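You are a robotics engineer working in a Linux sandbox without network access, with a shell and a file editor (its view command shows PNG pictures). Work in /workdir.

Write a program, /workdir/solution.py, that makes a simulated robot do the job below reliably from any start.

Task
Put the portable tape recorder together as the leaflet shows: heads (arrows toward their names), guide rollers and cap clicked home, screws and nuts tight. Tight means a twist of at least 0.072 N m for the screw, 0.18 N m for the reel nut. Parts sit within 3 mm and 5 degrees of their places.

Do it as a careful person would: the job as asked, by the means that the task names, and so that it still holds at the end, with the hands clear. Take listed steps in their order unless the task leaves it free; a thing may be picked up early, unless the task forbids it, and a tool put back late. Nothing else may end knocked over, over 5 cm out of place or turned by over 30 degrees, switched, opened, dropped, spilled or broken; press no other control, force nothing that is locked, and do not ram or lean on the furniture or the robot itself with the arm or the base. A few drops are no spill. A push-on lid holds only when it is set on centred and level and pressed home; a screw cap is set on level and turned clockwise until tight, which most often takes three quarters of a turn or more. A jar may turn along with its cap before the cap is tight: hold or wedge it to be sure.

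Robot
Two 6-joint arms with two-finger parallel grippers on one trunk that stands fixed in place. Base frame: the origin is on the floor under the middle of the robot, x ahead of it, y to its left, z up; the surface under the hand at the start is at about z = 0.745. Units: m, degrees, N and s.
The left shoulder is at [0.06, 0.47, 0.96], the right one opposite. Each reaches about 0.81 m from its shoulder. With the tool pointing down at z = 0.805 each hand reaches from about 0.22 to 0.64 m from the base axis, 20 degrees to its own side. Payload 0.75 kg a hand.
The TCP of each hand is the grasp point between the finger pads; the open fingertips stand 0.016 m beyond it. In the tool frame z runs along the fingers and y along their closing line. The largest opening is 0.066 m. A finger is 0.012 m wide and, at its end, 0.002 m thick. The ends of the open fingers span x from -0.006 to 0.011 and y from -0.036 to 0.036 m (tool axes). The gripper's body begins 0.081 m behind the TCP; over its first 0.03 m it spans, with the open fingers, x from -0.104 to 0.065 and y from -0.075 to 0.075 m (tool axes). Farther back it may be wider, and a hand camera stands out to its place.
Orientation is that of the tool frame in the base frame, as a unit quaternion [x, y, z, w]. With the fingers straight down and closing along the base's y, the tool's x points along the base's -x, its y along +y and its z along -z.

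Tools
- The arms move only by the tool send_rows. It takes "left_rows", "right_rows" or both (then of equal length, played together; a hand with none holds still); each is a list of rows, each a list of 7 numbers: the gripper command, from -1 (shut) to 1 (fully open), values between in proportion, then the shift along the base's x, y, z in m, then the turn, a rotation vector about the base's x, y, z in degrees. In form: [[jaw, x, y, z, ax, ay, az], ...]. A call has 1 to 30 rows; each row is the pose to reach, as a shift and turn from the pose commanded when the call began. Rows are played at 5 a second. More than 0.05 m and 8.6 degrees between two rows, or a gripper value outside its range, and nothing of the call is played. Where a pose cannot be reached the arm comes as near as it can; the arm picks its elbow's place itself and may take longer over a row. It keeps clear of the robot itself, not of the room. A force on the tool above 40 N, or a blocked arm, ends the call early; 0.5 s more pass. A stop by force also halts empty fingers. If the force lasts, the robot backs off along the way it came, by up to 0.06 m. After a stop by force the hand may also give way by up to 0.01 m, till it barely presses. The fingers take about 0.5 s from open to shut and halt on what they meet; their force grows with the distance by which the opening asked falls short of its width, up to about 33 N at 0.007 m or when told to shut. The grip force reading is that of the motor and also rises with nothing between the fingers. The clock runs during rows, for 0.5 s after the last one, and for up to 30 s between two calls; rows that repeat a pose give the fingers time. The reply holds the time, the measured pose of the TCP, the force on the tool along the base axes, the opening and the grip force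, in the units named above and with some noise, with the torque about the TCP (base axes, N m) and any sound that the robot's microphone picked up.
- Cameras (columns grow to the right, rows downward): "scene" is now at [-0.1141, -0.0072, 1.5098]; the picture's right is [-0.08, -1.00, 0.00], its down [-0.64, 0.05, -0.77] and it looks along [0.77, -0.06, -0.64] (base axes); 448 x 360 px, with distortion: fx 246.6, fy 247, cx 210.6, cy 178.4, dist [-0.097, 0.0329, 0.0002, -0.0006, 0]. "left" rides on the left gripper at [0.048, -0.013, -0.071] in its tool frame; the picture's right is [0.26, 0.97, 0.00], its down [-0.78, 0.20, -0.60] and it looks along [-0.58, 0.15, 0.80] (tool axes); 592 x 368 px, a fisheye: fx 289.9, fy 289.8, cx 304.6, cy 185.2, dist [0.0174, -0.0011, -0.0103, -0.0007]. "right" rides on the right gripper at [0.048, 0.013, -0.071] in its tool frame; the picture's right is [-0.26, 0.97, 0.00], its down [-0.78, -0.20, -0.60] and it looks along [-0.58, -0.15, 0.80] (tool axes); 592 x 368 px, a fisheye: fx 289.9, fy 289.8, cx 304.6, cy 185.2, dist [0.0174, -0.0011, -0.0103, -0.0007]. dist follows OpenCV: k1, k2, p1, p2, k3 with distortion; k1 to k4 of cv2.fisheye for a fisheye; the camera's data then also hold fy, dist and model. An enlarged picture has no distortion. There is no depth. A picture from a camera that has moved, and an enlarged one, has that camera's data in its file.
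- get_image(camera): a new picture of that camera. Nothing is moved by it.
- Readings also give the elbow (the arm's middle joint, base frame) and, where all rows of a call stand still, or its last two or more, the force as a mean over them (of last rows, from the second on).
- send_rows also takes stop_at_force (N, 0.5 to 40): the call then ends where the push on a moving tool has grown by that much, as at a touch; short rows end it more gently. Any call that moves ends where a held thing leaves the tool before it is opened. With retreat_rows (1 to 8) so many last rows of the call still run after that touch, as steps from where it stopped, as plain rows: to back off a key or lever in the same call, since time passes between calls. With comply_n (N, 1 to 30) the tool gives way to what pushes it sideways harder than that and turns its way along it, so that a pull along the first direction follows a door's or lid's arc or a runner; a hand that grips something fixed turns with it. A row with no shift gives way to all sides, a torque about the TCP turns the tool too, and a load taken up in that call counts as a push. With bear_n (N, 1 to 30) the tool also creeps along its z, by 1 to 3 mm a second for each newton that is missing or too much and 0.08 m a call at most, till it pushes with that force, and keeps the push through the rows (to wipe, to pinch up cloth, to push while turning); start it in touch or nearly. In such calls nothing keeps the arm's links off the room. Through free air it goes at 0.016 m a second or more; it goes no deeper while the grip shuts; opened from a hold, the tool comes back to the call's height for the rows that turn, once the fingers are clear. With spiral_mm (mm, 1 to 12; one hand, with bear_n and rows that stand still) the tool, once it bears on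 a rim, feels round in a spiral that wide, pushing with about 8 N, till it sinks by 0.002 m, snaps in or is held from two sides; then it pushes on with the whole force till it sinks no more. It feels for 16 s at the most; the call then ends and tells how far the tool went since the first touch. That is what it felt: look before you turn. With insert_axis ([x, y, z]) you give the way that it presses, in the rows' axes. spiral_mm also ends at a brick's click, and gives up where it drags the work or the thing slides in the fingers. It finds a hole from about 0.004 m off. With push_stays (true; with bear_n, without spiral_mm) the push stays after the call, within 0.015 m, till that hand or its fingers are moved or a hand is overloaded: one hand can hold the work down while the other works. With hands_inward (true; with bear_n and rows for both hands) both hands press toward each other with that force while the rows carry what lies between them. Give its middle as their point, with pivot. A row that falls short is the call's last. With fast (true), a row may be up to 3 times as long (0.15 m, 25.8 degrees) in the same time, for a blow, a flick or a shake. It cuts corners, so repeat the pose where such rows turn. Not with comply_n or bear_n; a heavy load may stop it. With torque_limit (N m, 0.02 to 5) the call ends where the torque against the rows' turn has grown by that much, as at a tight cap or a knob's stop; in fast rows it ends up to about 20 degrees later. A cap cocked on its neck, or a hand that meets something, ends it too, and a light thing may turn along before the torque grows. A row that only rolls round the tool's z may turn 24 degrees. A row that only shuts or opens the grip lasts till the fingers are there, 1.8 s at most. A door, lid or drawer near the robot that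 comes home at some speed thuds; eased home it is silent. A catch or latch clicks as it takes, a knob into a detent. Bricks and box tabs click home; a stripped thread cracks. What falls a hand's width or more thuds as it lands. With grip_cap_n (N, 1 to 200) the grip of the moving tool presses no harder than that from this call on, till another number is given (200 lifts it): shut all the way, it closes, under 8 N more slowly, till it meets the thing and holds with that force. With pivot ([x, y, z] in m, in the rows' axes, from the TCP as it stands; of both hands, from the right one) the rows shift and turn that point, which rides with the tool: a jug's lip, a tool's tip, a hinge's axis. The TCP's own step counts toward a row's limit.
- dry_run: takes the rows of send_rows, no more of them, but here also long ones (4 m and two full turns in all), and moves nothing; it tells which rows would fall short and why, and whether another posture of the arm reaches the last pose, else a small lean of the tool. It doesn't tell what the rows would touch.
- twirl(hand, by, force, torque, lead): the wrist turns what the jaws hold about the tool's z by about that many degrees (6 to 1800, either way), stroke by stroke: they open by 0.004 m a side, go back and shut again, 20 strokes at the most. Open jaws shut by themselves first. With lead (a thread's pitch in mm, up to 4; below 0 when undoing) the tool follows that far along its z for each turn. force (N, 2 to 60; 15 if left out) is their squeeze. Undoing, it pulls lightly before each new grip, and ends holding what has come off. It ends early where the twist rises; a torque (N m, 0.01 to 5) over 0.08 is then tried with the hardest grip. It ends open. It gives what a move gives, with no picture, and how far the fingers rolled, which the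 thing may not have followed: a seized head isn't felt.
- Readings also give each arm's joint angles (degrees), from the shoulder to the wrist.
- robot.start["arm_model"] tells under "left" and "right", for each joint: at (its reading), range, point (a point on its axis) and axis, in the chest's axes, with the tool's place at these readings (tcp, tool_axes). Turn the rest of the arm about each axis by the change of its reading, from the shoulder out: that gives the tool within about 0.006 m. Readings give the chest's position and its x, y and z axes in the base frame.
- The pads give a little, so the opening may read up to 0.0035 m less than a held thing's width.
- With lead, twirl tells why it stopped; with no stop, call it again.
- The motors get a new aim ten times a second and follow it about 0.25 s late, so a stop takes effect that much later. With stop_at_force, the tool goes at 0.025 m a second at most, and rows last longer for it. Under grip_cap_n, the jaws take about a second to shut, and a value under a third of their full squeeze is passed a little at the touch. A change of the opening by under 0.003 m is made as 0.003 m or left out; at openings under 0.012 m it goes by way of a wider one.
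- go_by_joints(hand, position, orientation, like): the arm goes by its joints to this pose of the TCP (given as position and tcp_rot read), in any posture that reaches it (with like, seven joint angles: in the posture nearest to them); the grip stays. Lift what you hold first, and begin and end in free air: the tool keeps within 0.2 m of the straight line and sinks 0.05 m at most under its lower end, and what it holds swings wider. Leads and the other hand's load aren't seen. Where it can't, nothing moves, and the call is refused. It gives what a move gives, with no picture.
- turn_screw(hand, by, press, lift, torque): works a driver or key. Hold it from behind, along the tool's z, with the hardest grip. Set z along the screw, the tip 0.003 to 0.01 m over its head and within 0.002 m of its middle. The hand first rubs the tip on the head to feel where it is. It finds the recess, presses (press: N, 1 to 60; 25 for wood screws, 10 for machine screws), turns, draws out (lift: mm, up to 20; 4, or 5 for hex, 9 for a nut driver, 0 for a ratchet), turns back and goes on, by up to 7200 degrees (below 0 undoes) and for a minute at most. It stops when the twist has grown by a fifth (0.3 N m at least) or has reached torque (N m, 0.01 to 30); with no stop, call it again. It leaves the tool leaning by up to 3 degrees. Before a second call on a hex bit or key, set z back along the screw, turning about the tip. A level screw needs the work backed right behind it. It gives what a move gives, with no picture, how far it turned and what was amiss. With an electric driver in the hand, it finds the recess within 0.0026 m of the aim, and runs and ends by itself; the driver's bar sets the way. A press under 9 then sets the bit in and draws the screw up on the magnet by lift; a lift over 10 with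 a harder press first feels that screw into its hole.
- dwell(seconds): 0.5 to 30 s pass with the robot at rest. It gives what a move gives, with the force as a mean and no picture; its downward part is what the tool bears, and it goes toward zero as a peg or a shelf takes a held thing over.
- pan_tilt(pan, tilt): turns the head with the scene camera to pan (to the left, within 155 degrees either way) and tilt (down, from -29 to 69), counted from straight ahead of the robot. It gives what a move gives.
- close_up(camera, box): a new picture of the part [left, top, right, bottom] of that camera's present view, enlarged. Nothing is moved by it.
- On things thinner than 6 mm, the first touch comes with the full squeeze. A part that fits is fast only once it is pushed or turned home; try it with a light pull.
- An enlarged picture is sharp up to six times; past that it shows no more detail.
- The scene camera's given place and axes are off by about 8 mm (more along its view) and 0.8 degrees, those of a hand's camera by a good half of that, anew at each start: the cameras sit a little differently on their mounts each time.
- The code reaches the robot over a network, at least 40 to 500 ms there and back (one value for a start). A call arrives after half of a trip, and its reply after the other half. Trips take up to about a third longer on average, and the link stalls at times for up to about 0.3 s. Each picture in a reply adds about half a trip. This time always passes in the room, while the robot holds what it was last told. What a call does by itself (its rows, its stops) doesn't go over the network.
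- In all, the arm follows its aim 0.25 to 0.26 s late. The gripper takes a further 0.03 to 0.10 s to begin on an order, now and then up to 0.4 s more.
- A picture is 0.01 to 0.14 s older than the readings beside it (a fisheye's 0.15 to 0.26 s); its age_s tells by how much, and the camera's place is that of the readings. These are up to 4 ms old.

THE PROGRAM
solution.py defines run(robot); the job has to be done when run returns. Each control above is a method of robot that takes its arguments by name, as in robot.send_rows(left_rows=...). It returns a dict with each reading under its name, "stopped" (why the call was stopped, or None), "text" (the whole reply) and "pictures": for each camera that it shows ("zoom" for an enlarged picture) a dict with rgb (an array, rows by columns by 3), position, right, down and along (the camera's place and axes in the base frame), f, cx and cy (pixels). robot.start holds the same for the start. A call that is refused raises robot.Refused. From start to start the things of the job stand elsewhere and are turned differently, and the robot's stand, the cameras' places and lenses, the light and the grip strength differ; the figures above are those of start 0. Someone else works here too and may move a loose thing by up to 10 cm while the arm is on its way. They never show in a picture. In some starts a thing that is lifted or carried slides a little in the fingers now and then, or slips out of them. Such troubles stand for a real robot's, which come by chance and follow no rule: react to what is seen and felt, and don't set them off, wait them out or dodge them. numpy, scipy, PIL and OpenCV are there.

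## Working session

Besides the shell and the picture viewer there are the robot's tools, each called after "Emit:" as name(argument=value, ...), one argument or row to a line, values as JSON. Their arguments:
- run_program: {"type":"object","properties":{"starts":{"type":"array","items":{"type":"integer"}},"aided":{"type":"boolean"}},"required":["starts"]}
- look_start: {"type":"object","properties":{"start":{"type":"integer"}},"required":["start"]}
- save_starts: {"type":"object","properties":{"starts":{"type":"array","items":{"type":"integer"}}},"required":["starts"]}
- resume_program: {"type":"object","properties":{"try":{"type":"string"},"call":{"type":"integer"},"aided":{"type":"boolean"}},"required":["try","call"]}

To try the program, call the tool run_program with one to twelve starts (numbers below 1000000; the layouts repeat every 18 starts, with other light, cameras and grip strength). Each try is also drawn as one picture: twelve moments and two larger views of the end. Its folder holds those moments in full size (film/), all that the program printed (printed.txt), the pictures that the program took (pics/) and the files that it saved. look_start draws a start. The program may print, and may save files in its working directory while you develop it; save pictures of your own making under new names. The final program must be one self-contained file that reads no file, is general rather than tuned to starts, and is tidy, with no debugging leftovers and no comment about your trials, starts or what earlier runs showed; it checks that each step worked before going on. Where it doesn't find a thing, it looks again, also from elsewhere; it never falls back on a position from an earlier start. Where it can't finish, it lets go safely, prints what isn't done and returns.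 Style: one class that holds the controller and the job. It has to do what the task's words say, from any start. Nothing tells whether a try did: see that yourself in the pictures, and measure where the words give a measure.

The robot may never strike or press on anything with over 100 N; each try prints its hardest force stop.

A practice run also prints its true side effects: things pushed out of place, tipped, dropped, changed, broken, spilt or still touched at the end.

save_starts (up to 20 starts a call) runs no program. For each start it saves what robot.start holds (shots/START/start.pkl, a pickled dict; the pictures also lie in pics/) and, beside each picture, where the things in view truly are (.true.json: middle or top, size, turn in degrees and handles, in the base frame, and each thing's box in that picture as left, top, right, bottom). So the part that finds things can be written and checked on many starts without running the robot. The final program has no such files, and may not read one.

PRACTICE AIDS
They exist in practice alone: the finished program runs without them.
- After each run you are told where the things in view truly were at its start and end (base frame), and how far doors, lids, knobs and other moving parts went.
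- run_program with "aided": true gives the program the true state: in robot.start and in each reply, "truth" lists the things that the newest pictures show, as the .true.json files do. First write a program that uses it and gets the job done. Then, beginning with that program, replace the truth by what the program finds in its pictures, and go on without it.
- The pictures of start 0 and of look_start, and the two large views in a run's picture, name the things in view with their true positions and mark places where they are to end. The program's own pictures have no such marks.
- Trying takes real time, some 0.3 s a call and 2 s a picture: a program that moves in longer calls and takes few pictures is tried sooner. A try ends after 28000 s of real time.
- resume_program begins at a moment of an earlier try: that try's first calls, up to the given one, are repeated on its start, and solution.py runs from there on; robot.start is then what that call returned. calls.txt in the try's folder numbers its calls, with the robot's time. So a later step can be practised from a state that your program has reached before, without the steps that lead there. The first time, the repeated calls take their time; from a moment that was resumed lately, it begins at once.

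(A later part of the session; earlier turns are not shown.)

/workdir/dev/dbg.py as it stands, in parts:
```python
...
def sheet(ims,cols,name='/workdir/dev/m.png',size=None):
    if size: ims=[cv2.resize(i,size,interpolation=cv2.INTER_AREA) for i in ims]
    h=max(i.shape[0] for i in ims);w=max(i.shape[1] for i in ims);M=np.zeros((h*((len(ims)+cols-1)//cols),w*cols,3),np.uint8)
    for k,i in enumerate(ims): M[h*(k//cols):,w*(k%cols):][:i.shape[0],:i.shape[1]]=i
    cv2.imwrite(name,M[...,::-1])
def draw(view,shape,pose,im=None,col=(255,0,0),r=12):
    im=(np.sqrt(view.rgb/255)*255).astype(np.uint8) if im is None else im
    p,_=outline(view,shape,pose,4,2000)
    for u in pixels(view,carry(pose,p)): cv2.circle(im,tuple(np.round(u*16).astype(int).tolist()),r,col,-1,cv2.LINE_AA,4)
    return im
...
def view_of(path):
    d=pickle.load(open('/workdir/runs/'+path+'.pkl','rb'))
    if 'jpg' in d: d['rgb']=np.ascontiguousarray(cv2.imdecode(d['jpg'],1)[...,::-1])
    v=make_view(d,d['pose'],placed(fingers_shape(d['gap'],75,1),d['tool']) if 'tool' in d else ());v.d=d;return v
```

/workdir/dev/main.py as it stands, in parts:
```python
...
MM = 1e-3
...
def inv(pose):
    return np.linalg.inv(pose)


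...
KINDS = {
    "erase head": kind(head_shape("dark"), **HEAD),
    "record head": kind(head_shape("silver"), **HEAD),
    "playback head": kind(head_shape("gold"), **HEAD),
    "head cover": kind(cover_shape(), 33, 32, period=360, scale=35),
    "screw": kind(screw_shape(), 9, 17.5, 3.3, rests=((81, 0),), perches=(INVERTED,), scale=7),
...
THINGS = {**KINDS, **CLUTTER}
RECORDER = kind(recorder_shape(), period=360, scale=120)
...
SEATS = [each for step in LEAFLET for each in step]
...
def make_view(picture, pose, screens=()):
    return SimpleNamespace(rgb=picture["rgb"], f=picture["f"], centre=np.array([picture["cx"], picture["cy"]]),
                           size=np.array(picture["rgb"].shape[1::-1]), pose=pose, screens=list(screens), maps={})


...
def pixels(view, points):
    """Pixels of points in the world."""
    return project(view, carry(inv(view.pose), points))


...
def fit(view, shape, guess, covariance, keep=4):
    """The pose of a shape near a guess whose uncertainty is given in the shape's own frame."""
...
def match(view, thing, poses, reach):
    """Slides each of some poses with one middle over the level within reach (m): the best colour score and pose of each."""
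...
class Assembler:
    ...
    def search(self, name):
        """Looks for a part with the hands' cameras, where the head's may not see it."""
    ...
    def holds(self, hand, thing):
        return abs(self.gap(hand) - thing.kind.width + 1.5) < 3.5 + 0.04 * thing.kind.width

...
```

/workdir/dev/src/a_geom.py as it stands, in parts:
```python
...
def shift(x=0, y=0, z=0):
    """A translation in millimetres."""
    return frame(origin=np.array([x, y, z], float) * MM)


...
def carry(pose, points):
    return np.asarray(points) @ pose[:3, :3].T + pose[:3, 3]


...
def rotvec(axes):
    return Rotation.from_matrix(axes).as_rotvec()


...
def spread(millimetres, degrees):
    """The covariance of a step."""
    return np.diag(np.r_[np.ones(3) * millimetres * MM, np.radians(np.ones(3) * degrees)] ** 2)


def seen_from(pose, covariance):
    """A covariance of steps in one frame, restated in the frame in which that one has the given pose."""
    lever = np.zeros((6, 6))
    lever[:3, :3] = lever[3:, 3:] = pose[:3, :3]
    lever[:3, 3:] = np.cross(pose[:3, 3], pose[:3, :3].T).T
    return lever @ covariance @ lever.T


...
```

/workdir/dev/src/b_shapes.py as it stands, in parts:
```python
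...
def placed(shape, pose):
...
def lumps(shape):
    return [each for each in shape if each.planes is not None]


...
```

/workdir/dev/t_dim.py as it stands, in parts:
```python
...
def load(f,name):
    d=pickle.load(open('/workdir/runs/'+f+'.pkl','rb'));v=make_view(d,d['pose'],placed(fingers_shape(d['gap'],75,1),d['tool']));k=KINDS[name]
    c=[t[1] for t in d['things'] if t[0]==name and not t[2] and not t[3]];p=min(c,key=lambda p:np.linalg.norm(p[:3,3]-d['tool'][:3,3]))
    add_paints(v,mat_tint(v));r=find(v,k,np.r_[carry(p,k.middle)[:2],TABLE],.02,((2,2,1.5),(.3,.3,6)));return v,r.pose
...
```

View /workdir/runs/026_start5/v001_head.jpg

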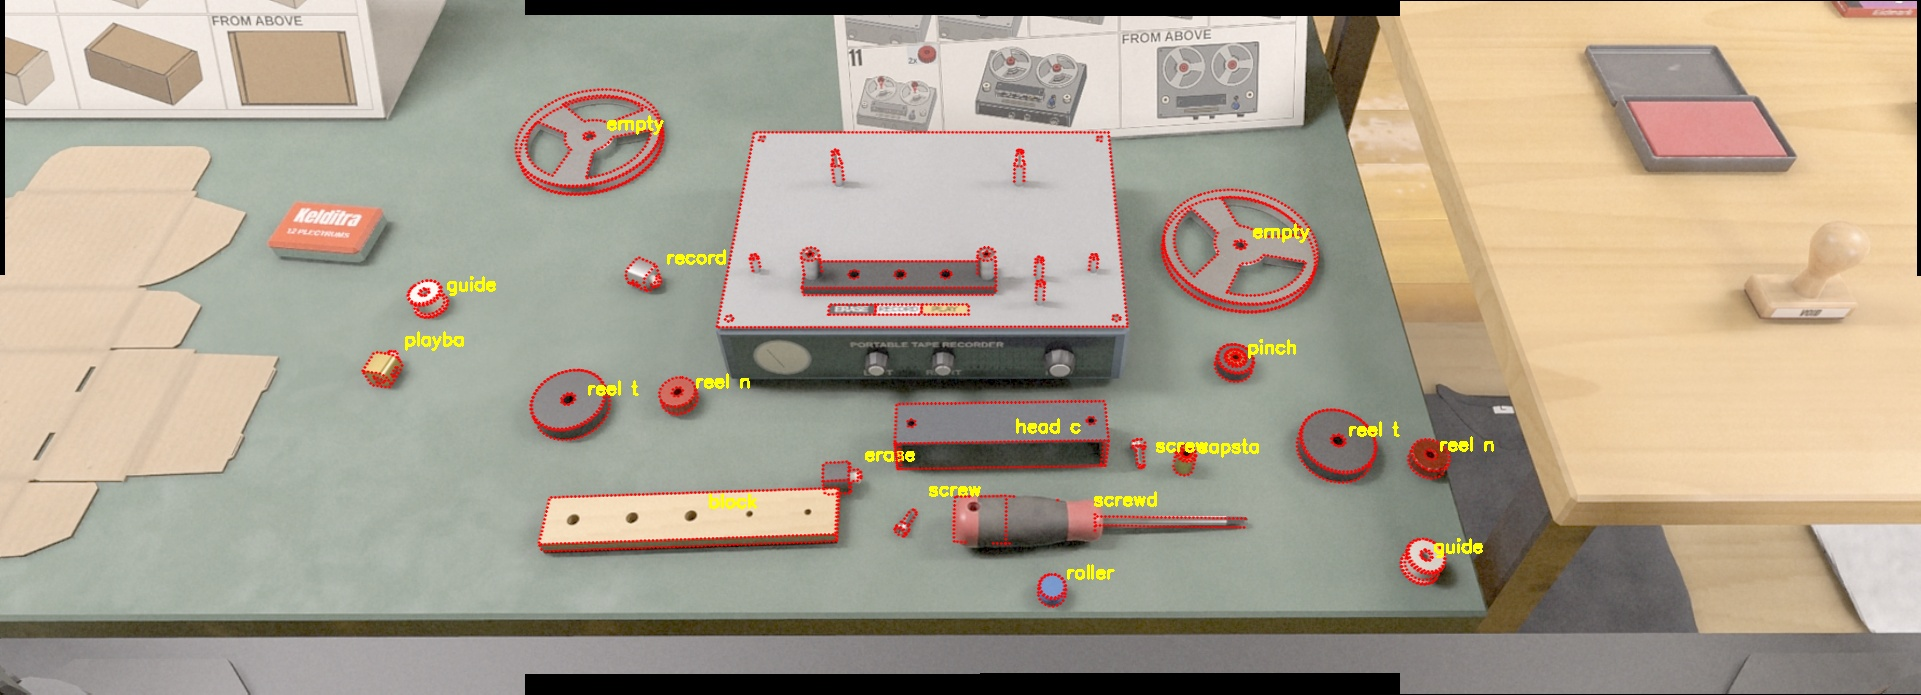

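```bash
cd /workdir/dev; python3 - <<'E'
from dbg import *
R='/workdir/runs/026_start5/'
ims=[cv2.imread(R+n)[...,::-1] for n in ('v008_left.jpg','v009_left.jpg','v010_left.jpg','v012_left.jpg')]
h=cv2.imread(R+'v011_head.jpg')[...,::-1]
ims+=[cv2.resize(h[400:600,720:920],(600,600),interpolation=cv2.INTER_CUBIC), cv2.resize(h[180:380,540:740],(600,600),interpolation=cv2.INTER_CUBIC)]
sheet(ims,3,size=(600,600))
E
grep -h "things 0.74" ../runs/026_start5/log.txt | cut -c1-400
```

```text
    77   things 0.74 block:1.44 emeel:1.40 emeel:1.38 reble:1.45 reble:1.38 hever:1.15 scver:1.15 caeve:1.30 piler:1.41 renut:1.36 rocap:1.37 screw:1.33 plead:1.32 guler:1.27 guler:1.24 reead:1.24 renut:1.24 screw:1.23 eread:1.15
   148   things 0.74 block:1.44 emeel:1.39 emeel:1.39 reble:1.45 reble:1.39 scver:1.19 hever:1.15 caeve:1.30 piler:1.40 renut:1.37 rocap:1.37 screw:1.32 screw:1.29 plead:1.32 guler:1.27 reead:1.25 guler:1.24 renut:1.23 eread:0.98
   357   things 0.74 block:1.44 emeel:1.40 emeel:1.38 reble:1.45 reble:1.39 scver:1.19 hever:1.13 caeve:1.31 piler:1.41 renut:1.37 rocap:1.37 screw:1.29 plead:1.31 guler:1.27 reead:1.26 renut:1.25 screw:1.24 guler:1.24
```

View /workdir/dev/m.png

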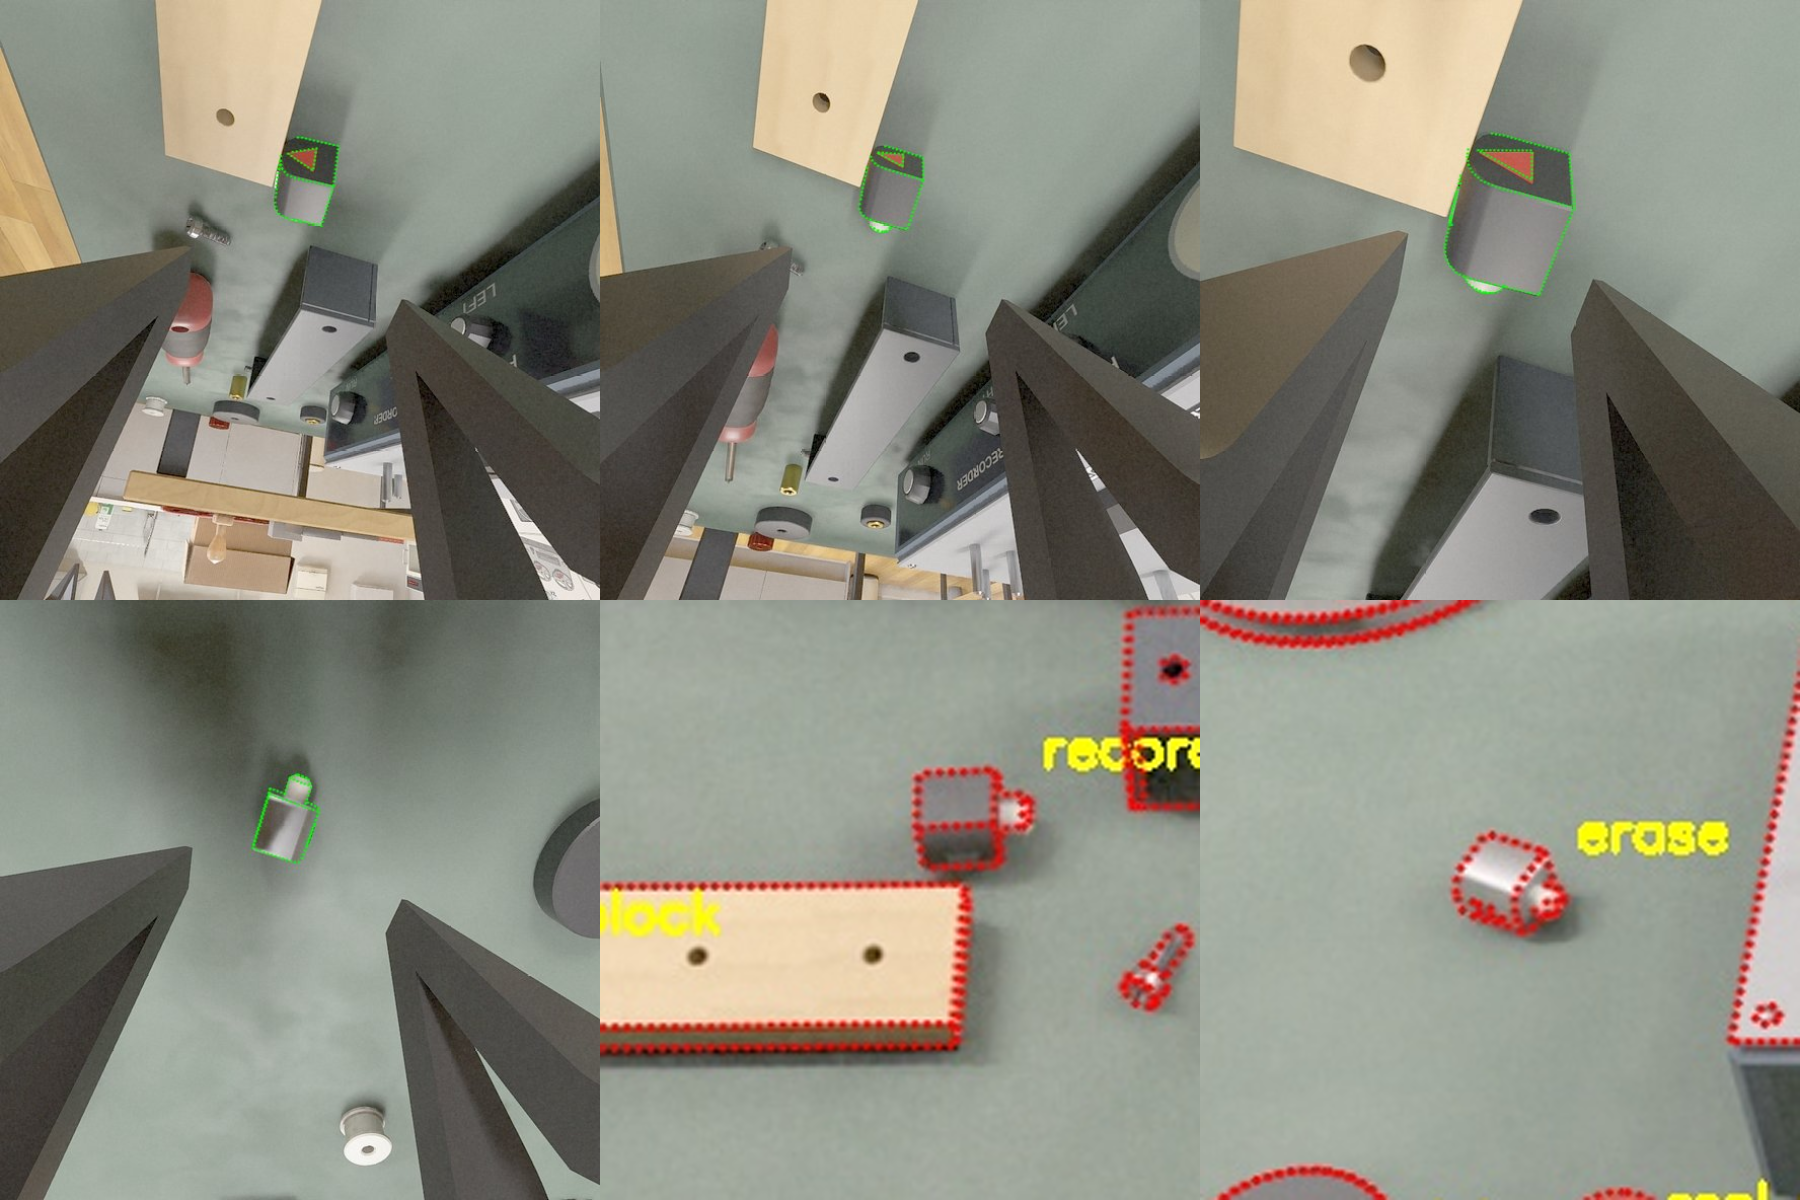

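```bash
cd /workdir/runs; cut -c1-170 026_start3/log.txt | grep -v "state at\|settle\|fingers\| rec True\|things" | sed -n '10,175p'
```

```text
    74 look right -> v007
    74 SURVEY 19 rec [554.6 -63.3 814.4] -81.25 err [ 1.  -0.2 -0.  -2.6 -1.7 -0.2] [-0.7 -0.2  0.2  1.5 -2.5 -3.5] [-6.  14.1 -0.1 -0.  -0.1  0.6] cpu 34.41 MB 278
    74 ===== erase head 0 insert
    74 TAKE erase head left lean -75 cost 4.45 rise 0.0 last False end [405.  -11.3 754. ] -78 90 tilts 15 15 cpu 35.48
   106 look left -> v008
   106   rest erase head NO 0.42 0.05 moved [11.3 33.3  0.2] at [465.  349.2 754.2] tilt 90.01
   106 MISHAP erase head: the erase head is not where it was
   106    in ['run', 'advance', 'insert', 'fetch', 'take', 'sight_resting', 'sight_resting']
   107   grip 58.0 -> 58.0 0.1
   112 overview [1920  693] -> v009
   112   spot 0.87 [543.5 -71.5 812.5] -81.91
   112 SURVEY 19 rec [554.6 -63.3 814.4] -81.25 err [ 1.  -0.2 -0.  -2.6 -1.7 -0.2] [-0.7 -0.2  0.2  1.5 -2.5 -3.5] [-6.  14.1 -0.1 -0.  -0.1  0.6] cpu 54.81 MB 285
   112 ===== erase head 0 insert
   112 TAKE erase head left lean -85 cost 4.81 rise 0.0 last False end [354.5 -22.6 754. ] -93 90 tilts 5 5 cpu 55.88
   139 look left -> v010
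   139   rest erase head True 0.82 0.8 moved [-0.5  1.5  1.2] at [481.8 371.4 755.2] tilt 89.86
   143 look left -> v011
   150   second 0.78 [ 0.3 -0.2 -0.   0.6  0.6 -0.2]
   151   grip 0 -> 16.6 33.1
   156 look left -> v012
   156   held 0.77 grip at [ 2.8  0.1 14.2] slid [-0.65  0.08  0.15] [0.6 1.1 0.7] gap 16.6
   161   grip 27 -> 26.8 0.1
   162 TAKE erase head right lean -40 cost 2.3 rise 0.0 last True end [487.4 -21.  822.3] -81 0 tilts 50 40 cpu 57.13
   174 look right -> v013
   174   rest erase head True 0.67 0.84 moved [1.1 0.3 0.8] at [351.1 -19.7 754.8] tilt 90.22
   179 look right -> v014
   190   second 0.86 [0.8 0.2 1.4 0.1 0.9 0. ]
   192   grip 0 -> 16.6 33.1
   200 look right -> v015
   200   held 0.79 grip at [ 2.8  0.1 13.9] slid [-0.32  0.09  0.35] [-0.6  0.6  0.3] gap 16.6
   203 look right -> v016
   203   held 0.85 grip at [ 2.7  0.1 13.9] slid [-0.05 -0.01  0.  ] [-0.1 -0.   0.1] gap 16.6
   212     creep True [-0.1  0.   8.3] 0.5 F [-3. -2.  2.]
   214     creep True [-0.1 -0.   7.6] 0.6 F [-3. -2.  4.]
   215     slide 3 push 0 [0.  0.3 6.7] 0.5 F [-4. -4.  7.]
   216 look right -> v017
   216   held 0.84 grip at [ 2.6  0.  14.1] slid [-0.12 -0.03  0.22] [ 0.3 -0.6 -0.3] gap 16.6
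   217     press 3 push 10 [ 0.2 -0.2  6.1] 0.4 F [ 1.  1. 12.]
   219     press 3 push 14 [ 0.3 -0.3  4.4] 0.3 F [ 4.  2. 15.]
   219   ## 128 ['heard: snap']
   220     press 3 push 18 [ 0.15 -0.31  0.82] 0.3 F [ 6.  4. 19.]
   221     press 2 push 0 [-0.12 -0.16  0.53] 0.5 F [-1. -2.  2.]
   223   grip 27 -> 26.6 0.1
   225 look right -> v018
   225   MEASURE erase head True 0.86 [-0.1  0.  -1.6] yaw 0.47 tilt 1.03 truth [(np.float64(1.3), -1.0, 0)]
   225 ===== erase head 0 finish
   225 ===== record head 1 insert
   225 TAKE record head left lean -75 cost 4.24 rise 0.0 last False end [405.  -11.3 754. ] -78 90 tilts 15 15 cpu 60.37
   239 look left -> v019
   239   rest record head True 0.77 0.7 moved [-1.2  0.3  0.5] at [388.6 133.4 754.1] tilt 89.8
   243 look left -> v020
   255   second 0.69 [0.5 0.1 0.1 0.2 0.8 0.1]
   256   grip 0 -> 16.6 32.9
   264 look left -> v021
   264   held 0.82 grip at [ 3.1  0.1 13.6] slid [ 0.05  0.11 -0.36] [ 0.4 -0.5 -0.2] gap 16.6
   268   grip 27 -> 26.8 0.1
   270 TAKE record head right lean -40 cost 1.63 rise 0.0 last True end [492.2 -54.6 822.2] -81 0 tilts 50 40 cpu 61.74
   282 look right -> v022
   282   rest record head True 0.64 0.83 moved [ 3.4 -1.4  0.4] at [403.4 -11.4 754.4] tilt 90.01
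   285 look right -> v023
   290   second 0.6 [ 0.6 -1.   0.3 -2.6  0.1  0.8]
   291   grip 0 -> 16.6 33.0
   299 look right -> v024
   299   held 0.83 grip at [ 4.5 -0.2 15.5] slid [ 1.5 -0.2  2. ] [-2.9  6.4  0.5] gap 16.6
   304 look right -> v025
   304   held 0.85 grip at [ 4.4 -0.2 15.7] slid [-0.06 -0.08  0.23] [-0.   0.2  0.3] gap 16.6
   309     creep True [0.  0.5 8.4] 0.2 F [0. 0. 1.]
   310     creep True [0.4 0.2 7. ] 0.2 F [0. 0. 1.]
   311 look right -> v026
   311   held 0.83 grip at [ 4.2 -0.2 16.1] slid [-0.24  0.01  0.37] [-0.2 -0.  -0.1] gap 16.6
   312     press 3 push 10 [ 0.7 -0.7  4.8] 0.8 F [-2. -2. 13.]
   314     press 3 push 14 [ 0.8 -0.7  4.8] 1.2 F [ 1.  1. 17.]
   315     press 3 push 18 [ 0.8 -0.7  5. ] 1.6 F [ 1.  1. 21.]
   316     press 3 push 22 [ 0.6 -0.6  5. ] 2.0 F [-0.  2. 22.]
   318     press 3 push 26 [ 0.6 -0.5  5. ] 2.2 F [ 2.  3. 27.]
   319     press 2 push 0 [ 0.8 -0.8  4.8] 2.6 F [-6. -5.  1.]
   320 look right -> v027
   320   held 0.87 grip at [ 3.9 -0.4 17.1] slid [-0.25 -0.16  0.97] [ 0.6 -0.5 -0.2] gap 16.6
   329     press 3 push 10 [ 0.1 -0.2  3.9] 0.8 F [ 1.  2. 14.]
   330     press 3 push 15 [ 0.1 -0.3  3.9] 0.9 F [ 3.  3. 19.]
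   331     press 3 push 20 [ 0.2 -0.4  4.1] 0.9 F [ 6.  6. 24.]
   332     press 3 push 25 [ 0.2 -0.4  4.1] 1.1 F [ 4.  5. 28.]
   334     press 3 push 30 [ 0.5 -0.7  1.1] 1.2 F [ 8.  9. 28.]
   335     press 2 push 0 [ 1.4 -1.   0.1] 1.2 F [2. 2. 5.]
   336 look right -> v028
   336   held 0.79 grip at [ 6.6 -0.7 16.4] slid [ 2.7 -0.3 -0.7] [-0.2  0.9 -0.5] gap 16.6
   349     press 3 push 10 [1.8 2.2 2.4] 0.7 F [ 5.  4. 13.]
   351     press 3 push 16 [1.8 2.1 2.5] 0.8 F [ 2.  2. 18.]
   352     press 3 push 22 [1.9 2.2 2.5] 0.9 F [ 5.  3. 25.]
   353     press 3 push 28 [ 4.   2.3 -0.6] 0.9 F [-0.  1. 26.]
   354     press 3 push 34 [ 4.6  2.2 -2.6] 1.1 F [ 2.  3. 35.]
   356     press 2 push 0 [ 6.9 -0.3 -3.3] 0.7 F [-2. -1.  1.]
   358   grip 27 -> 26.4 0.1
   360 look right -> v029
   360   MEASURE record head False 0.27 [ 6.9  0.2 -3.3] yaw 0.45 tilt 0.79 truth [(np.float64(8.3), 1.0, 0)]
   360 MISHAP record head: the record head does not show on its place
   360    in ['run', 'advance', 'insert', 'inspect']
   362   grip 36.6 -> 36.6 0.1
   377 look right -> v030
   377   MEASURE record head True 0.86 [ 5.8 -0.7  1.7] yaw 2.22 tilt 10.23 truth [(np.float64(8.3), 1.0, 0)]
   382 overview [1920  693] -> v031
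   382   spot 0.85 [543.8 -71.5 812.1] -81.89
   382 SURVEY 19 rec [554.4 -63.4 814. ] -81.41 err [ 1.  -0.2 -0.  -2.7 -1.7 -0.1] [-0.6 -0.1  0.3  1.4 -2.4 -3.3] [-6.  13.9 -0.5  0.  -0.   0.5] cpu 85.77 MB 291
   382 ===== record head 1 finish
   409 look right -> v032
   409   MEASURE record head True 0.55 [4.2 3.2 3.7] yaw 6.37 tilt 8.17 truth [(np.float64(8.3), 1.0, 0)]
   421     creep False [-8.1  3.8 25.4] 160.1 F [2. 3. 6.]
   422     press 3 push 10 [-9.  -2.6 14.7] 161.2 F [0. 2. 2.]
   423     press 3 push 17 [-6.9 -4.4  9.4] 161.7 F [ 2.  2. 14.]
   425     press 3 push 24 [-8.4 -5.3  7. ] 161.5 F [ 6.  7. 23.]
   426     press 3 push 30 [-9.8 -6.1  5.4] 161.5 F [ 2.  3. 28.]
   428   !! stopped in row 3 (right hand): the force on the tool passed its limit at 42 N (the readings are from after the stop); the commande ['follow', 'g', 'press', 'p
   428     press 3 push 37 [-10.6  -6.8   3.7] 161.5 F [5. 5. 1.]
   430     press 2 push 0 [-10.7  -6.8   3.7] 161.5 F [0. 2. 2.]
   432   grip 40 -> 40.0 0.2
   433 look right -> v033
   433   MEASURE record head True 0.32 [-4.3  2.1  2.5] yaw 106.36 tilt 18.46 truth [(np.float64(4.3), -61.0, 90)]
   433 STROKE right -110 cost 1.19 tilt 34.96
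   439 look right -> v034
   439   MEASURE record head True 0.46 [5.7 4.1 1. ] yaw -90.12 tilt 4.07 truth [(np.float64(4.3), -61.0, 90)]
   439   ## 292 ['right hand out of reach, approached as far as the arm can: row 11 (row 11: joint 2, 5 at its end (1 is at the shoulder); short by 0.006 m and 8.0 degree
   446   ## 295 ['right hand out of reach, approached as far as the arm can: row 3 (row 3: joint 6 at its end (1 is at the shoulder); short by 0.006 m and 5.0 degrees)']
   448   ## 297 ['right hand out of reach, approached as far as the arm can: row 1 (row 1: joint 6 at its end (1 is at the shoulder); short by 0.002 m and 6.0 degrees)']
   451   ## 299 ['right hand out of reach, approached as far as the arm can: row 1 (row 1: joint 6 at its end (1 is at the shoulder); short by 0.015 m and 5.0 degrees)']
   452 MISHAP record head: stopped in row 1 (right hand): the arm was blocked; the commanded pose is now the measured one
   454   grip 37.0 -> 37.0 0.0
   460 overview [1920  693] -> v035
   460   spot 0.85 [543.7 -71.5 812.3] -81.9
   460 SURVEY 19 rec [555.  -62.7 814.1] -81.39 err [ 1.1 -0.2  0.  -2.7 -1.7 -0. ] [-0.6 -0.   0.1  1.5 -2.4 -3.3] [-6.6 14.5 -0.4  0.  -0.   0.5] cpu 113.59 MB 291
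   460 ===== record head 1 finish
   460 STROKE right 90 cost 0.38 tilt 25.02
   488 look right -> v036
   488   MEASURE record head False 0.18 [5.7 4.1 1. ] yaw -90.12 tilt 4.07 truth [(np.float64(4.3), -68.0, 90)]
   488 MISHAP record head: the record head does not show on its place
   488    in ['run', 'advance', 'click', 'aim_head', 'clasp', 'inspect']
   488 ENOUGH
   488 END 1 done; mishaps 4 cpu 114.94 MB 291
```

```bash
cd /workdir/dev; python3 - <<'E'
from dbg import *
R='/workdir/runs/026_start3/'
ims=[cv2.imread(R+n)[...,::-1] for n in ('v016_right.jpg','v017_right.jpg','v018_right.jpg','v025_right.jpg','v026_right.jpg','v027_right.jpg')]
print(ims[0].shape)
sheet([i[60:560,120:620] for i in ims],3,size=(640,640))
E
sed -n '/v024/,/v030/p' ../runs/026_start3/log.txt | grep "rec True\|settle\|look"| cut -c1-120
```

```text
(592, 592, 3)
   299 look right -> v024
   299   rec True 0.82 275 [-0.2  0.   0.1  0.1 -0.1  0. ]
   303   settle 4 calls, miss [0.4 0.7 1.2] of 1 Fz 0.8
   304 look right -> v025
   304   rec True 0.77 286 [ 0.2  0.2  0.   0.1 -0.1  0. ]
   307   settle 3 calls, miss [-0.   0.4  0.5] of 0.5 Fz 0.7
   311 look right -> v026
   311   rec True 0.74 276 [ 0.1 -0.1  0.2 -0.  -0.1  0. ]
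   311   settle 0 calls, miss [ 0.2 -0.4 -0. ] of 0.7 Fz 2.1
   320 look right -> v027
   320   rec True 0.76 276 [-0.2  0.   0.   0.  -0.1  0.1]
   327   settle 8 calls, miss [-0.1  0.1 -0.2] of 0.7 Fz 3.1
   336 look right -> v028
   336   rec True 0.75 262 [-0.  -0.1  0.1 -0.  -0.   0. ]
   348   settle 13 calls, miss [ 2.7 -1.2  0. ] of 0.7 Fz 3.3
   360 look right -> v029
   360   rec True 0.80 356 [ 0.2  0.1 -0.2  0.1  0.1 -0.1]
   377 look right -> v030
```

View /workdir/dev/m.png

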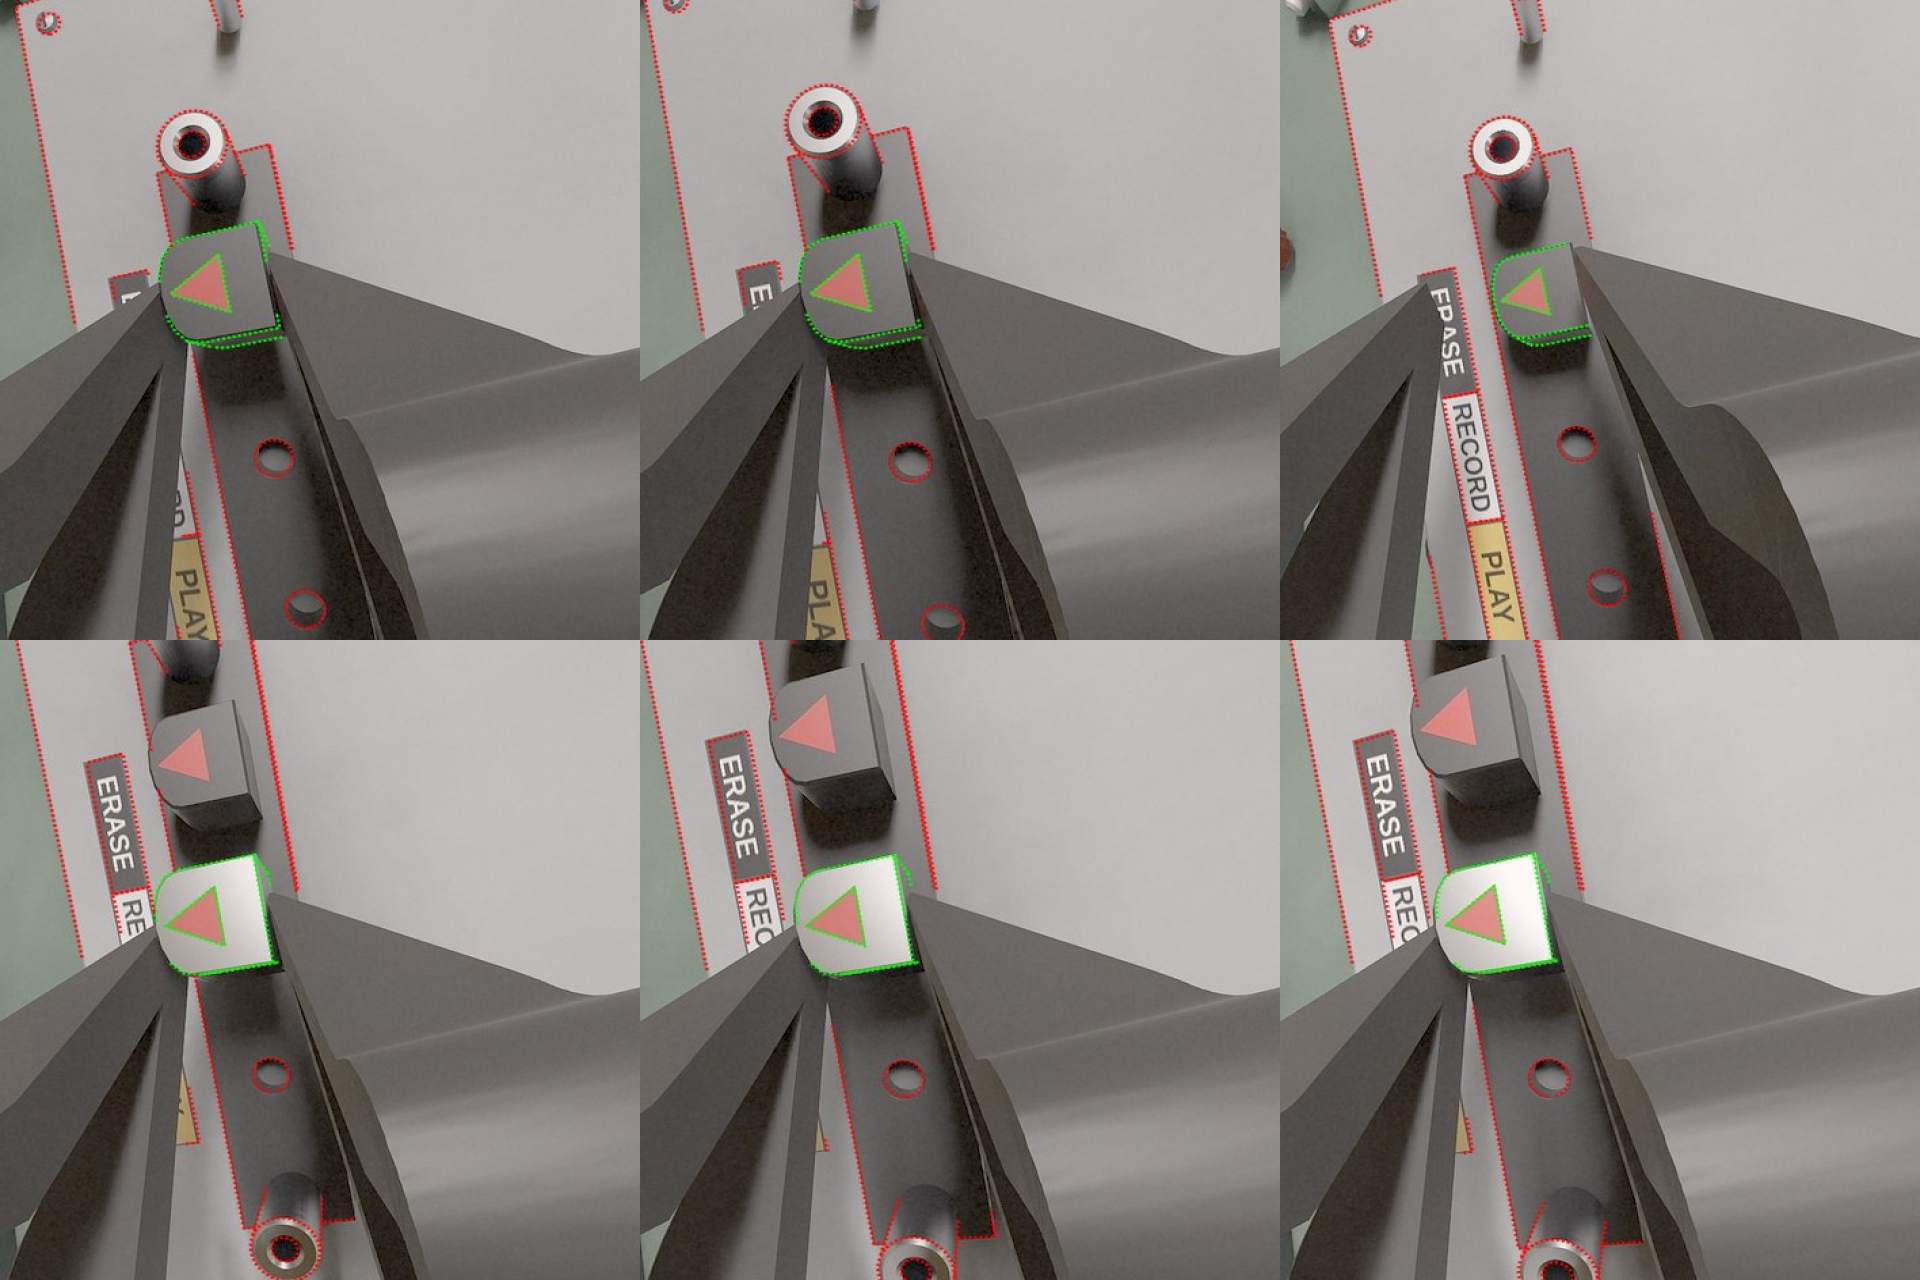

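```bash
cd /workdir/runs; head -12 026_start48/calls.txt | cut -c1-200; python3 - <<'E'
import re,glob,collections,pickle
for s in (0,48,62,19):
    T=collections.Counter();Nn=collections.Counter();last=0
    for l in open(f'026_start{s}/calls.txt'):
        m=re.match(r'\s*(\d+)\D+?([\d.]+) s\W+(\w+)',l) 
        if not m: continue
        t=float(m[2]);T[m[3]]+=t-last;Nn[m[3]]+=1;last=t
    print(s,{k:(round(v),Nn[k]) for k,v in T.items()})
    C=pickle.load(open(f'026_start{s}/calls.pkl','rb'));T=collections.Counter();Nn=collections.Counter();R=collections.Counter();last=0
    for c in C:
        k='/'.join([x for x in c['caller'] if x not in('g','follow','glide')][:2]);T[k]+=c['t']-last;Nn[k]+=1;R[k]+=c['n'];last=c['t']
    print('   ',{k:(round(v),Nn[k],R[k]) for k,v in T.most_common(12)})
E
```

```text
1 1.2 s pan_tilt
2 2.0 s send_rows
3 3.6 s send_rows
4 4.4 s send_rows
5 6.0 s send_rows
6 9.1 s go_by_joints
7 12.0 s go_by_joints
8 12.1 s get_image
9 12.2 s close_up
10 12.4 s close_up
11 12.5 s close_up
12 12.6 s close_up
0 {'pan_tilt': (1, 1), 'send_rows': (432, 317), 'go_by_joints': (22, 8), 'get_image': (0, 1), 'close_up': (4, 47)}
    {'nudge/creep': (125, 152, 152), 'travel/hover': (60, 6, 109), 'travel/take': (52, 6, 130), 'settle': (38, 27, 65), 'press/press_in': (35, 28, 79), 'travel/offer': (27, 4, 81), 'park/travel': (26, 4, 15), 'slide/insert': (12, 8, 38), 'look/sight_both': (10, 13, 13), 'travel/put_down': (10, 2, 32), 'look/take': (10, 12, 12), 'lift/release': (8, 6, 24)}
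48 {'pan_tilt': (1, 1), 'send_rows': (391, 264), 'go_by_joints': (20, 8), 'get_image': (0, 2), 'close_up': (5, 50)}
    {'nudge/creep': (98, 118, 118), 'travel/take': (87, 6, 92), 'travel/hover': (58, 6, 108), 'slide/insert': (32, 22, 94), 'settle': (28, 21, 49), 'travel/offer': (20, 5, 81), 'press/press_in': (19, 15, 42), 'look/sight_both': (10, 13, 13), 'look/take': (8, 10, 10), 'lift/release': (7, 5, 20), 'lift/take': (6, 5, 15), 'park/travel': (6, 3, 8)}
62 {'pan_tilt': (1, 1), 'send_rows': (599, 363), 'go_by_joints': (8, 3), 'get_image': (0, 1), 'close_up': (7, 43)}
    {'tighten/advance': (228, 95, 818), 'nudge/creep': (122, 131, 131), 'travel/hover': (64, 6, 107), 'travel/take': (35, 3, 64), 'grip/tighten': (33, 31, 31), 'settle': (27, 18, 39), 'slide/insert': (23, 16, 62), 'travel/offer': (17, 3, 74), 'look/inspect': (13, 15, 15), 'travel/clasp': (6, 1, 19), 'look/sight_both': (5, 6, 6), 'look/take': (5, 6, 6)}
19 {'pan_tilt': (1, 1), 'send_rows': (776, 432), 'go_by_joints': (14, 5), 'get_image': (0, 1), 'close_up': (12, 46)}
    {'tighten/advance': (296, 92, 1130), 'nudge/creep': (176, 181, 181), 'travel/hover': (64, 6, 108), 'travel/take': (39, 4, 68), 'settle': (38, 24, 52), 'grip/tighten': (33, 29, 29), 'slide/insert': (30, 18, 82), 'travel/offer': (24, 3, 70), 'travel/clasp': (16, 2, 42), 'look/inspect': (14, 15, 15), 'look/take': (7, 8, 8), 'grip/release': (6, 4, 4)}
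```

```bash
cd /workdir/dev; cat > t_held.py <<'E'
from dbg import *
import re,collections
def cases():
    for log in sorted(glob.glob('/workdir/runs/02[0-9]_*/log.txt')+glob.glob('/workdir/runs/03[0-9]_*/log.txt')):
        run=log.split('/')[-2];v=None;first=False
        for l in open(log):
            m=re.search(r'look \w+ -> (v\d+)',l)
            if m: v=m[1]
            if ' grip 0 ' in l: first=True
            if '  held ' in l and v:
                yield run+'/'+v,first;first=False
def load(c):
    v=view_of(c);d=v.d
    if 'things' not in d: return None
    held=[t for t in d['things'] if len(t)==5 and t[3]]
    if not held: return None
    for t in d['things']:
        if t[2] and not t[3]: v.screens+=placed(lumps(THINGS[t[0]].shape),d['rec']@t[1])
    return v,held[0][0],held[0][1]
def old(v,part,tool,pose):
    for doubt in (spread((1.5, 0.4, 1.5), (2, 4, 2)),spread((3, 0.4, 3), (2, 12, 2))):
        found = fit(v, part.shape, tool @ pose, seen_from(inv(pose) @ shift(z=12), doubt), 4)
        if found.score > (0.3 if doubt[0, 0] < (2 * MM) ** 2 else 0.45): pose = inv(tool) @ found.pose
        if found.score > 0.55: break
    return pose,found.score
if __name__=='__main__':
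    out=collections.defaultdict(list)
    for c,first in cases():
        if not first: continue
        try: r=load(c)
        except Exception as e: continue
        if not r: continue
        v,name,pose=r;part=THINGS[name];g=part.holds[0][:3,3]
        new,score=old(v,part,v.d['tool'],pose)
        out[name].append((c,score,(carry(new,g)-carry(pose,g))*1e3,np.degrees(rotvec(new[:3,:3]@pose[:3,:3].T))))
    for name,rs in out.items():
        print(name)
        for c,s,d,a in rs: print('  ',c[:-5],c[-3:],'%.2f'%s,d.round(1),a.round(1))
E
python3 t_held.py
```

```text
erase head
   026_start0 010 0.79 [-0.2 -0.   0.4] [0.  0.  0.2]
   026_start0 013 0.85 [-0.9  0.   2.4] [ 0.3 -2.   0.6]
   026_start14 012 0.71 [-1.5  0.3 -1.9] [  0.4 -22.4  -0.4]
   026_start14 015 0.75 [-0.7  0.   1.9] [ 0.4 -2.6  0.4]
   026_start14 018 0.78 [-0.5  0.1  1.3] [ 0.6 -1.8  0.2]
   026_start2 010 0.81 [-0.1 -0.2  0.4] [-2.3  0.6  0.8]
   026_start2 013 0.82 [-2.4 -0.2  1.7] [-0.2  3.6 -0.5]
   026_start3 012 0.77 [-0.6  0.1  0.1] [0.6 1.1 0.6]
   026_start3 015 0.84 [ 0.1 -0.   1.5] [-0.8  6.3  0.7]
   026_start5 014 0.71 [-0.4 -0.1  0.5] [ 0.1  0.5 -0.4]
   026_start5 017 0.89 [-1.9 -0.1  2.1] [-0.4 -1.2  0.2]
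record head
   026_start0 019 0.77 [-0.9 -0.1  0.9] [ 0.3  1.5 -0.4]
   026_start0 022 0.86 [-1.3 -0.   2.9] [-0.9 -1.9 -0.6]
   026_start14 024 0.89 [-0.4  0.3  0.8] [0.1 0.4 0.6]
   026_start14 027 0.75 [-1.  -0.2  1.4] [ 1.2 -1.5 -0.4]
   026_start2 020 0.75 [-0.5 -0.   0.5] [1.3 2.6 0.3]
   026_start2 023 0.86 [-0.6 -0.1  2.1] [-0.9 -0.7  0.1]
   026_start3 021 0.80 [ 0.   0.2 -0.3] [ 0.3 -1.8 -1.3]
   026_start3 024 0.83 [ 1.5 -0.2  1.9] [-2.9  6.5  0.5]
playback head
   026_start0 029 0.76 [-2.  -0.2  2.2] [ 0.1 -2.7 -0.4]
   026_start14 036 0.79 [-0.4  0.  -0.1] [ 0.1 -1.3  0.1]
   026_start2 029 0.75 [-0.   0.  -0.8] [0.4 2.6 1.1]
head cover
   026_start0 036 0.91 [-0.8 -0.  -1.4] [0.5 0.9 0.4]
   026_start19 010 0.92 [ 0.4 -0.2  0.1] [0.6 0.1 0.1]
   026_start24 015 0.95 [-0.3  0.1 -0.1] [-0.3  0.8 -0.1]
   026_start29 010 0.93 [1.5 0.1 0.1] [ 0.5 -1.1  0.2]
screw
   026_start19 015 0.62 [ 0.5 -0.   0.8] [ 0.4  3.8 -0.3]
   026_start19 020 0.43 [-0.5 -0.3  0.7] [ 0.4 -0.3  2.2]
   026_start19 023 0.58 [ 0.3 -0.1  0.7] [ 0.2  2.1 -0.1]
   026_start24 020 0.63 [-0.8 -0.   1.1] [ 0.1  3.8 -0.1]
   026_start24 025 0.59 [-1.6 -0.2  0.4] [-0.7  0.1 -1.8]
   026_start29 015 0.62 [-2.  -0.4 -0.4] [ 1.9  0.4 -1.8]
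   026_start29 020 0.73 [ 3.  -0.2  2.8] [ 0.5  3.4 -0.2]
capstan sleeve
   026_start43 010 0.71 [-0.  -0.4  0.3] [-0.8  0.3 -0.1]
   026_start48 010 0.82 [ 0.1 -0.2 -0.7] [-0.3  0.2 -0.3]
pinch roller
   026_start43 015 0.77 [-1.4 -0.1  0.3] [-0.4 -0.2 -0.1]
   026_start48 015 0.86 [ 0.1 -0.   0. ] [-0.1  0.1  0.2]
roller cap
   026_start43 020 0.72 [ 0.  -0.2  0.1] [-0.3  0.3 -0. ]
   026_start48 020 0.80 [ 0.1 -0.1 -0.2] [ 0.   0.5 -0.2]
guide roller
   026_start43 027 0.79 [-0.   0.1  0.2] [0.2 0.1 0.2]
   026_start48 026 0.66 [-0.4  0.2  0.6] [0.3 0.1 0.4]
   026_start48 033 0.78 [-0.3  0.   0.6] [ 0.3  0.1 -0.1]
reel table
   026_start62 010 0.89 [-0.7 -0.   0.2] [-0.2 -0.1 -0. ]
empty reel
   026_start62 015 0.84 [-0.4  0.1  0.1] [0.5 0.  0.4]
reel nut
   026_start62 020 0.80 [ 0.4 -0.  -0.2] [ 0.1  0.3 -0.1]
```

```bash
cd /workdir/dev; grep -h "MEASURE.*head" ../runs/026_*/log.txt | grep -v cover | cut -c1-150; cat > t_seat.py <<'E'
from dbg import *
def zoomed(v,centre,half,k):
    u=pixels(v,centre);c=np.int32(u)-half
    M=np.array([[k,0,-k*c[0]+(k-1)/2],[0,k,-k*c[1]+(k-1)/2]],float)
    rgb=cv2.warpAffine(v.rgb,M,(2*half*k,)*2,flags=cv2.INTER_CUBIC)
    return make_view(dict(rgb=rgb,f=v.f*k,cx=v.centre[0]*k+M[0,2],cy=v.centre[1]*k+M[1,2]),v.pose,v.screens)
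def recfit(v):
    d=v.d;keep=list(v.screens)
    for t in d['things']:
        if t[2] and not t[3]: v.screens+=placed(lumps(THINGS[t[0]].shape),d['rec']@t[1])
        if t[3]: v.screens+=placed(lumps(THINGS[t[0]].shape),d['tool']@t[1])
    r=fit(v,RECORDER.shape,d['rec'],spread(1.5,0.7),0);v.screens=keep;return r
if __name__=='__main__':
    ims=[]
    for c,i in (('026_start3/v018',0),('026_start3/v026',0),('026_start3/v032',0),('026_start0/v036',1),('026_start0/v036',2),('026_start0/v032',2)):
        v=view_of(c);r=recfit(v);P=r.pose@SEATS[i].pose;print(r.score)
        z=zoomed(v,carry(P,(0,0,.012)),64,5);im=draw(z,KINDS[SEATS[i].name].shape,P,col=(0,255,0),r=10);draw(z,RECORDER.shape,r.pose,im);ims.append(im)
    sheet(ims,3)
E
python3 t_seat.py
```

```text
   198   MEASURE erase head True 0.91 [-0.2 -0.4 -2.9] yaw -0.02 tilt 0.22 truth [(np.float64(1.3), -1.0, 1)]
   309   MEASURE record head True 0.83 [ 0.3  0.2 -0.8] yaw -1.01 tilt 2.28 truth [(np.float64(2.3), -2.0, 4)]
   391   MEASURE playback head True 0.79 [-0.3 -0.  -1.3] yaw 0.56 tilt 0.75 truth [(np.float64(1.3), 0.0, 2)]
   251   MEASURE erase head True 0.74 [0.  0.3 0.1] yaw 0.73 tilt 1.84 truth [(np.float64(2.3), 0.0, 3)]
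   355   MEASURE record head True 0.81 [-0.2 -0.  -0.5] yaw -11.12 tilt 2.94 truth [(np.float64(2.3), -13.0, 3)]
   366   MEASURE record head True 0.77 [0.1 0.3 1.5] yaw -12.79 tilt 2.37 truth [(np.float64(2.3), -13.0, 3)]
   375   MEASURE record head True 0.83 [-0.2  0.2  1.5] yaw 0.36 tilt 1.66 truth [(np.float64(2.3), 0.0, 3)]
   284   MEASURE erase head True 0.82 [ 0.4 -0.4  0.5] yaw 0.73 tilt 2.8 truth [(np.float64(1.3), 1.0, 3)]
   412   MEASURE record head True 0.84 [-0.1 -0.2 -0.4] yaw 0.47 tilt 4.3 truth [(np.float64(2.3), 0.0, 3)]
   225   MEASURE erase head True 0.86 [-0.1  0.  -1.6] yaw 0.47 tilt 1.03 truth [(np.float64(1.3), -1.0, 0)]
   360   MEASURE record head False 0.27 [ 6.9  0.2 -3.3] yaw 0.45 tilt 0.79 truth [(np.float64(8.3), 1.0, 0)]
   377   MEASURE record head True 0.86 [ 5.8 -0.7  1.7] yaw 2.22 tilt 10.23 truth [(np.float64(8.3), 1.0, 0)]
   409   MEASURE record head True 0.55 [4.2 3.2 3.7] yaw 6.37 tilt 8.17 truth [(np.float64(8.3), 1.0, 0)]
   433   MEASURE record head True 0.32 [-4.3  2.1  2.5] yaw 106.36 tilt 18.46 truth [(np.float64(4.3), -61.0, 90)]
   439   MEASURE record head True 0.46 [5.7 4.1 1. ] yaw -90.12 tilt 4.07 truth [(np.float64(4.3), -61.0, 90)]
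   488   MEASURE record head False 0.18 [5.7 4.1 1. ] yaw -90.12 tilt 4.07 truth [(np.float64(4.3), -68.0, 90)]
   329   MEASURE erase head True 0.91 [-3.1  0.1 -2.5] yaw -3.51 tilt 7.65 truth []
   341   MEASURE erase head False 0.82 [-3.1  0.1 -2.5] yaw -3.51 tilt 7.65 truth []
   352   MEASURE erase head False 0.91 [-3.1  0.1 -2.5] yaw -3.51 tilt 7.65 truth []
0.8487774742560152
0.7434246076986605
0.8790456379830837
0.8532506857571113
0.8532506857571113
0.787278356089638
```

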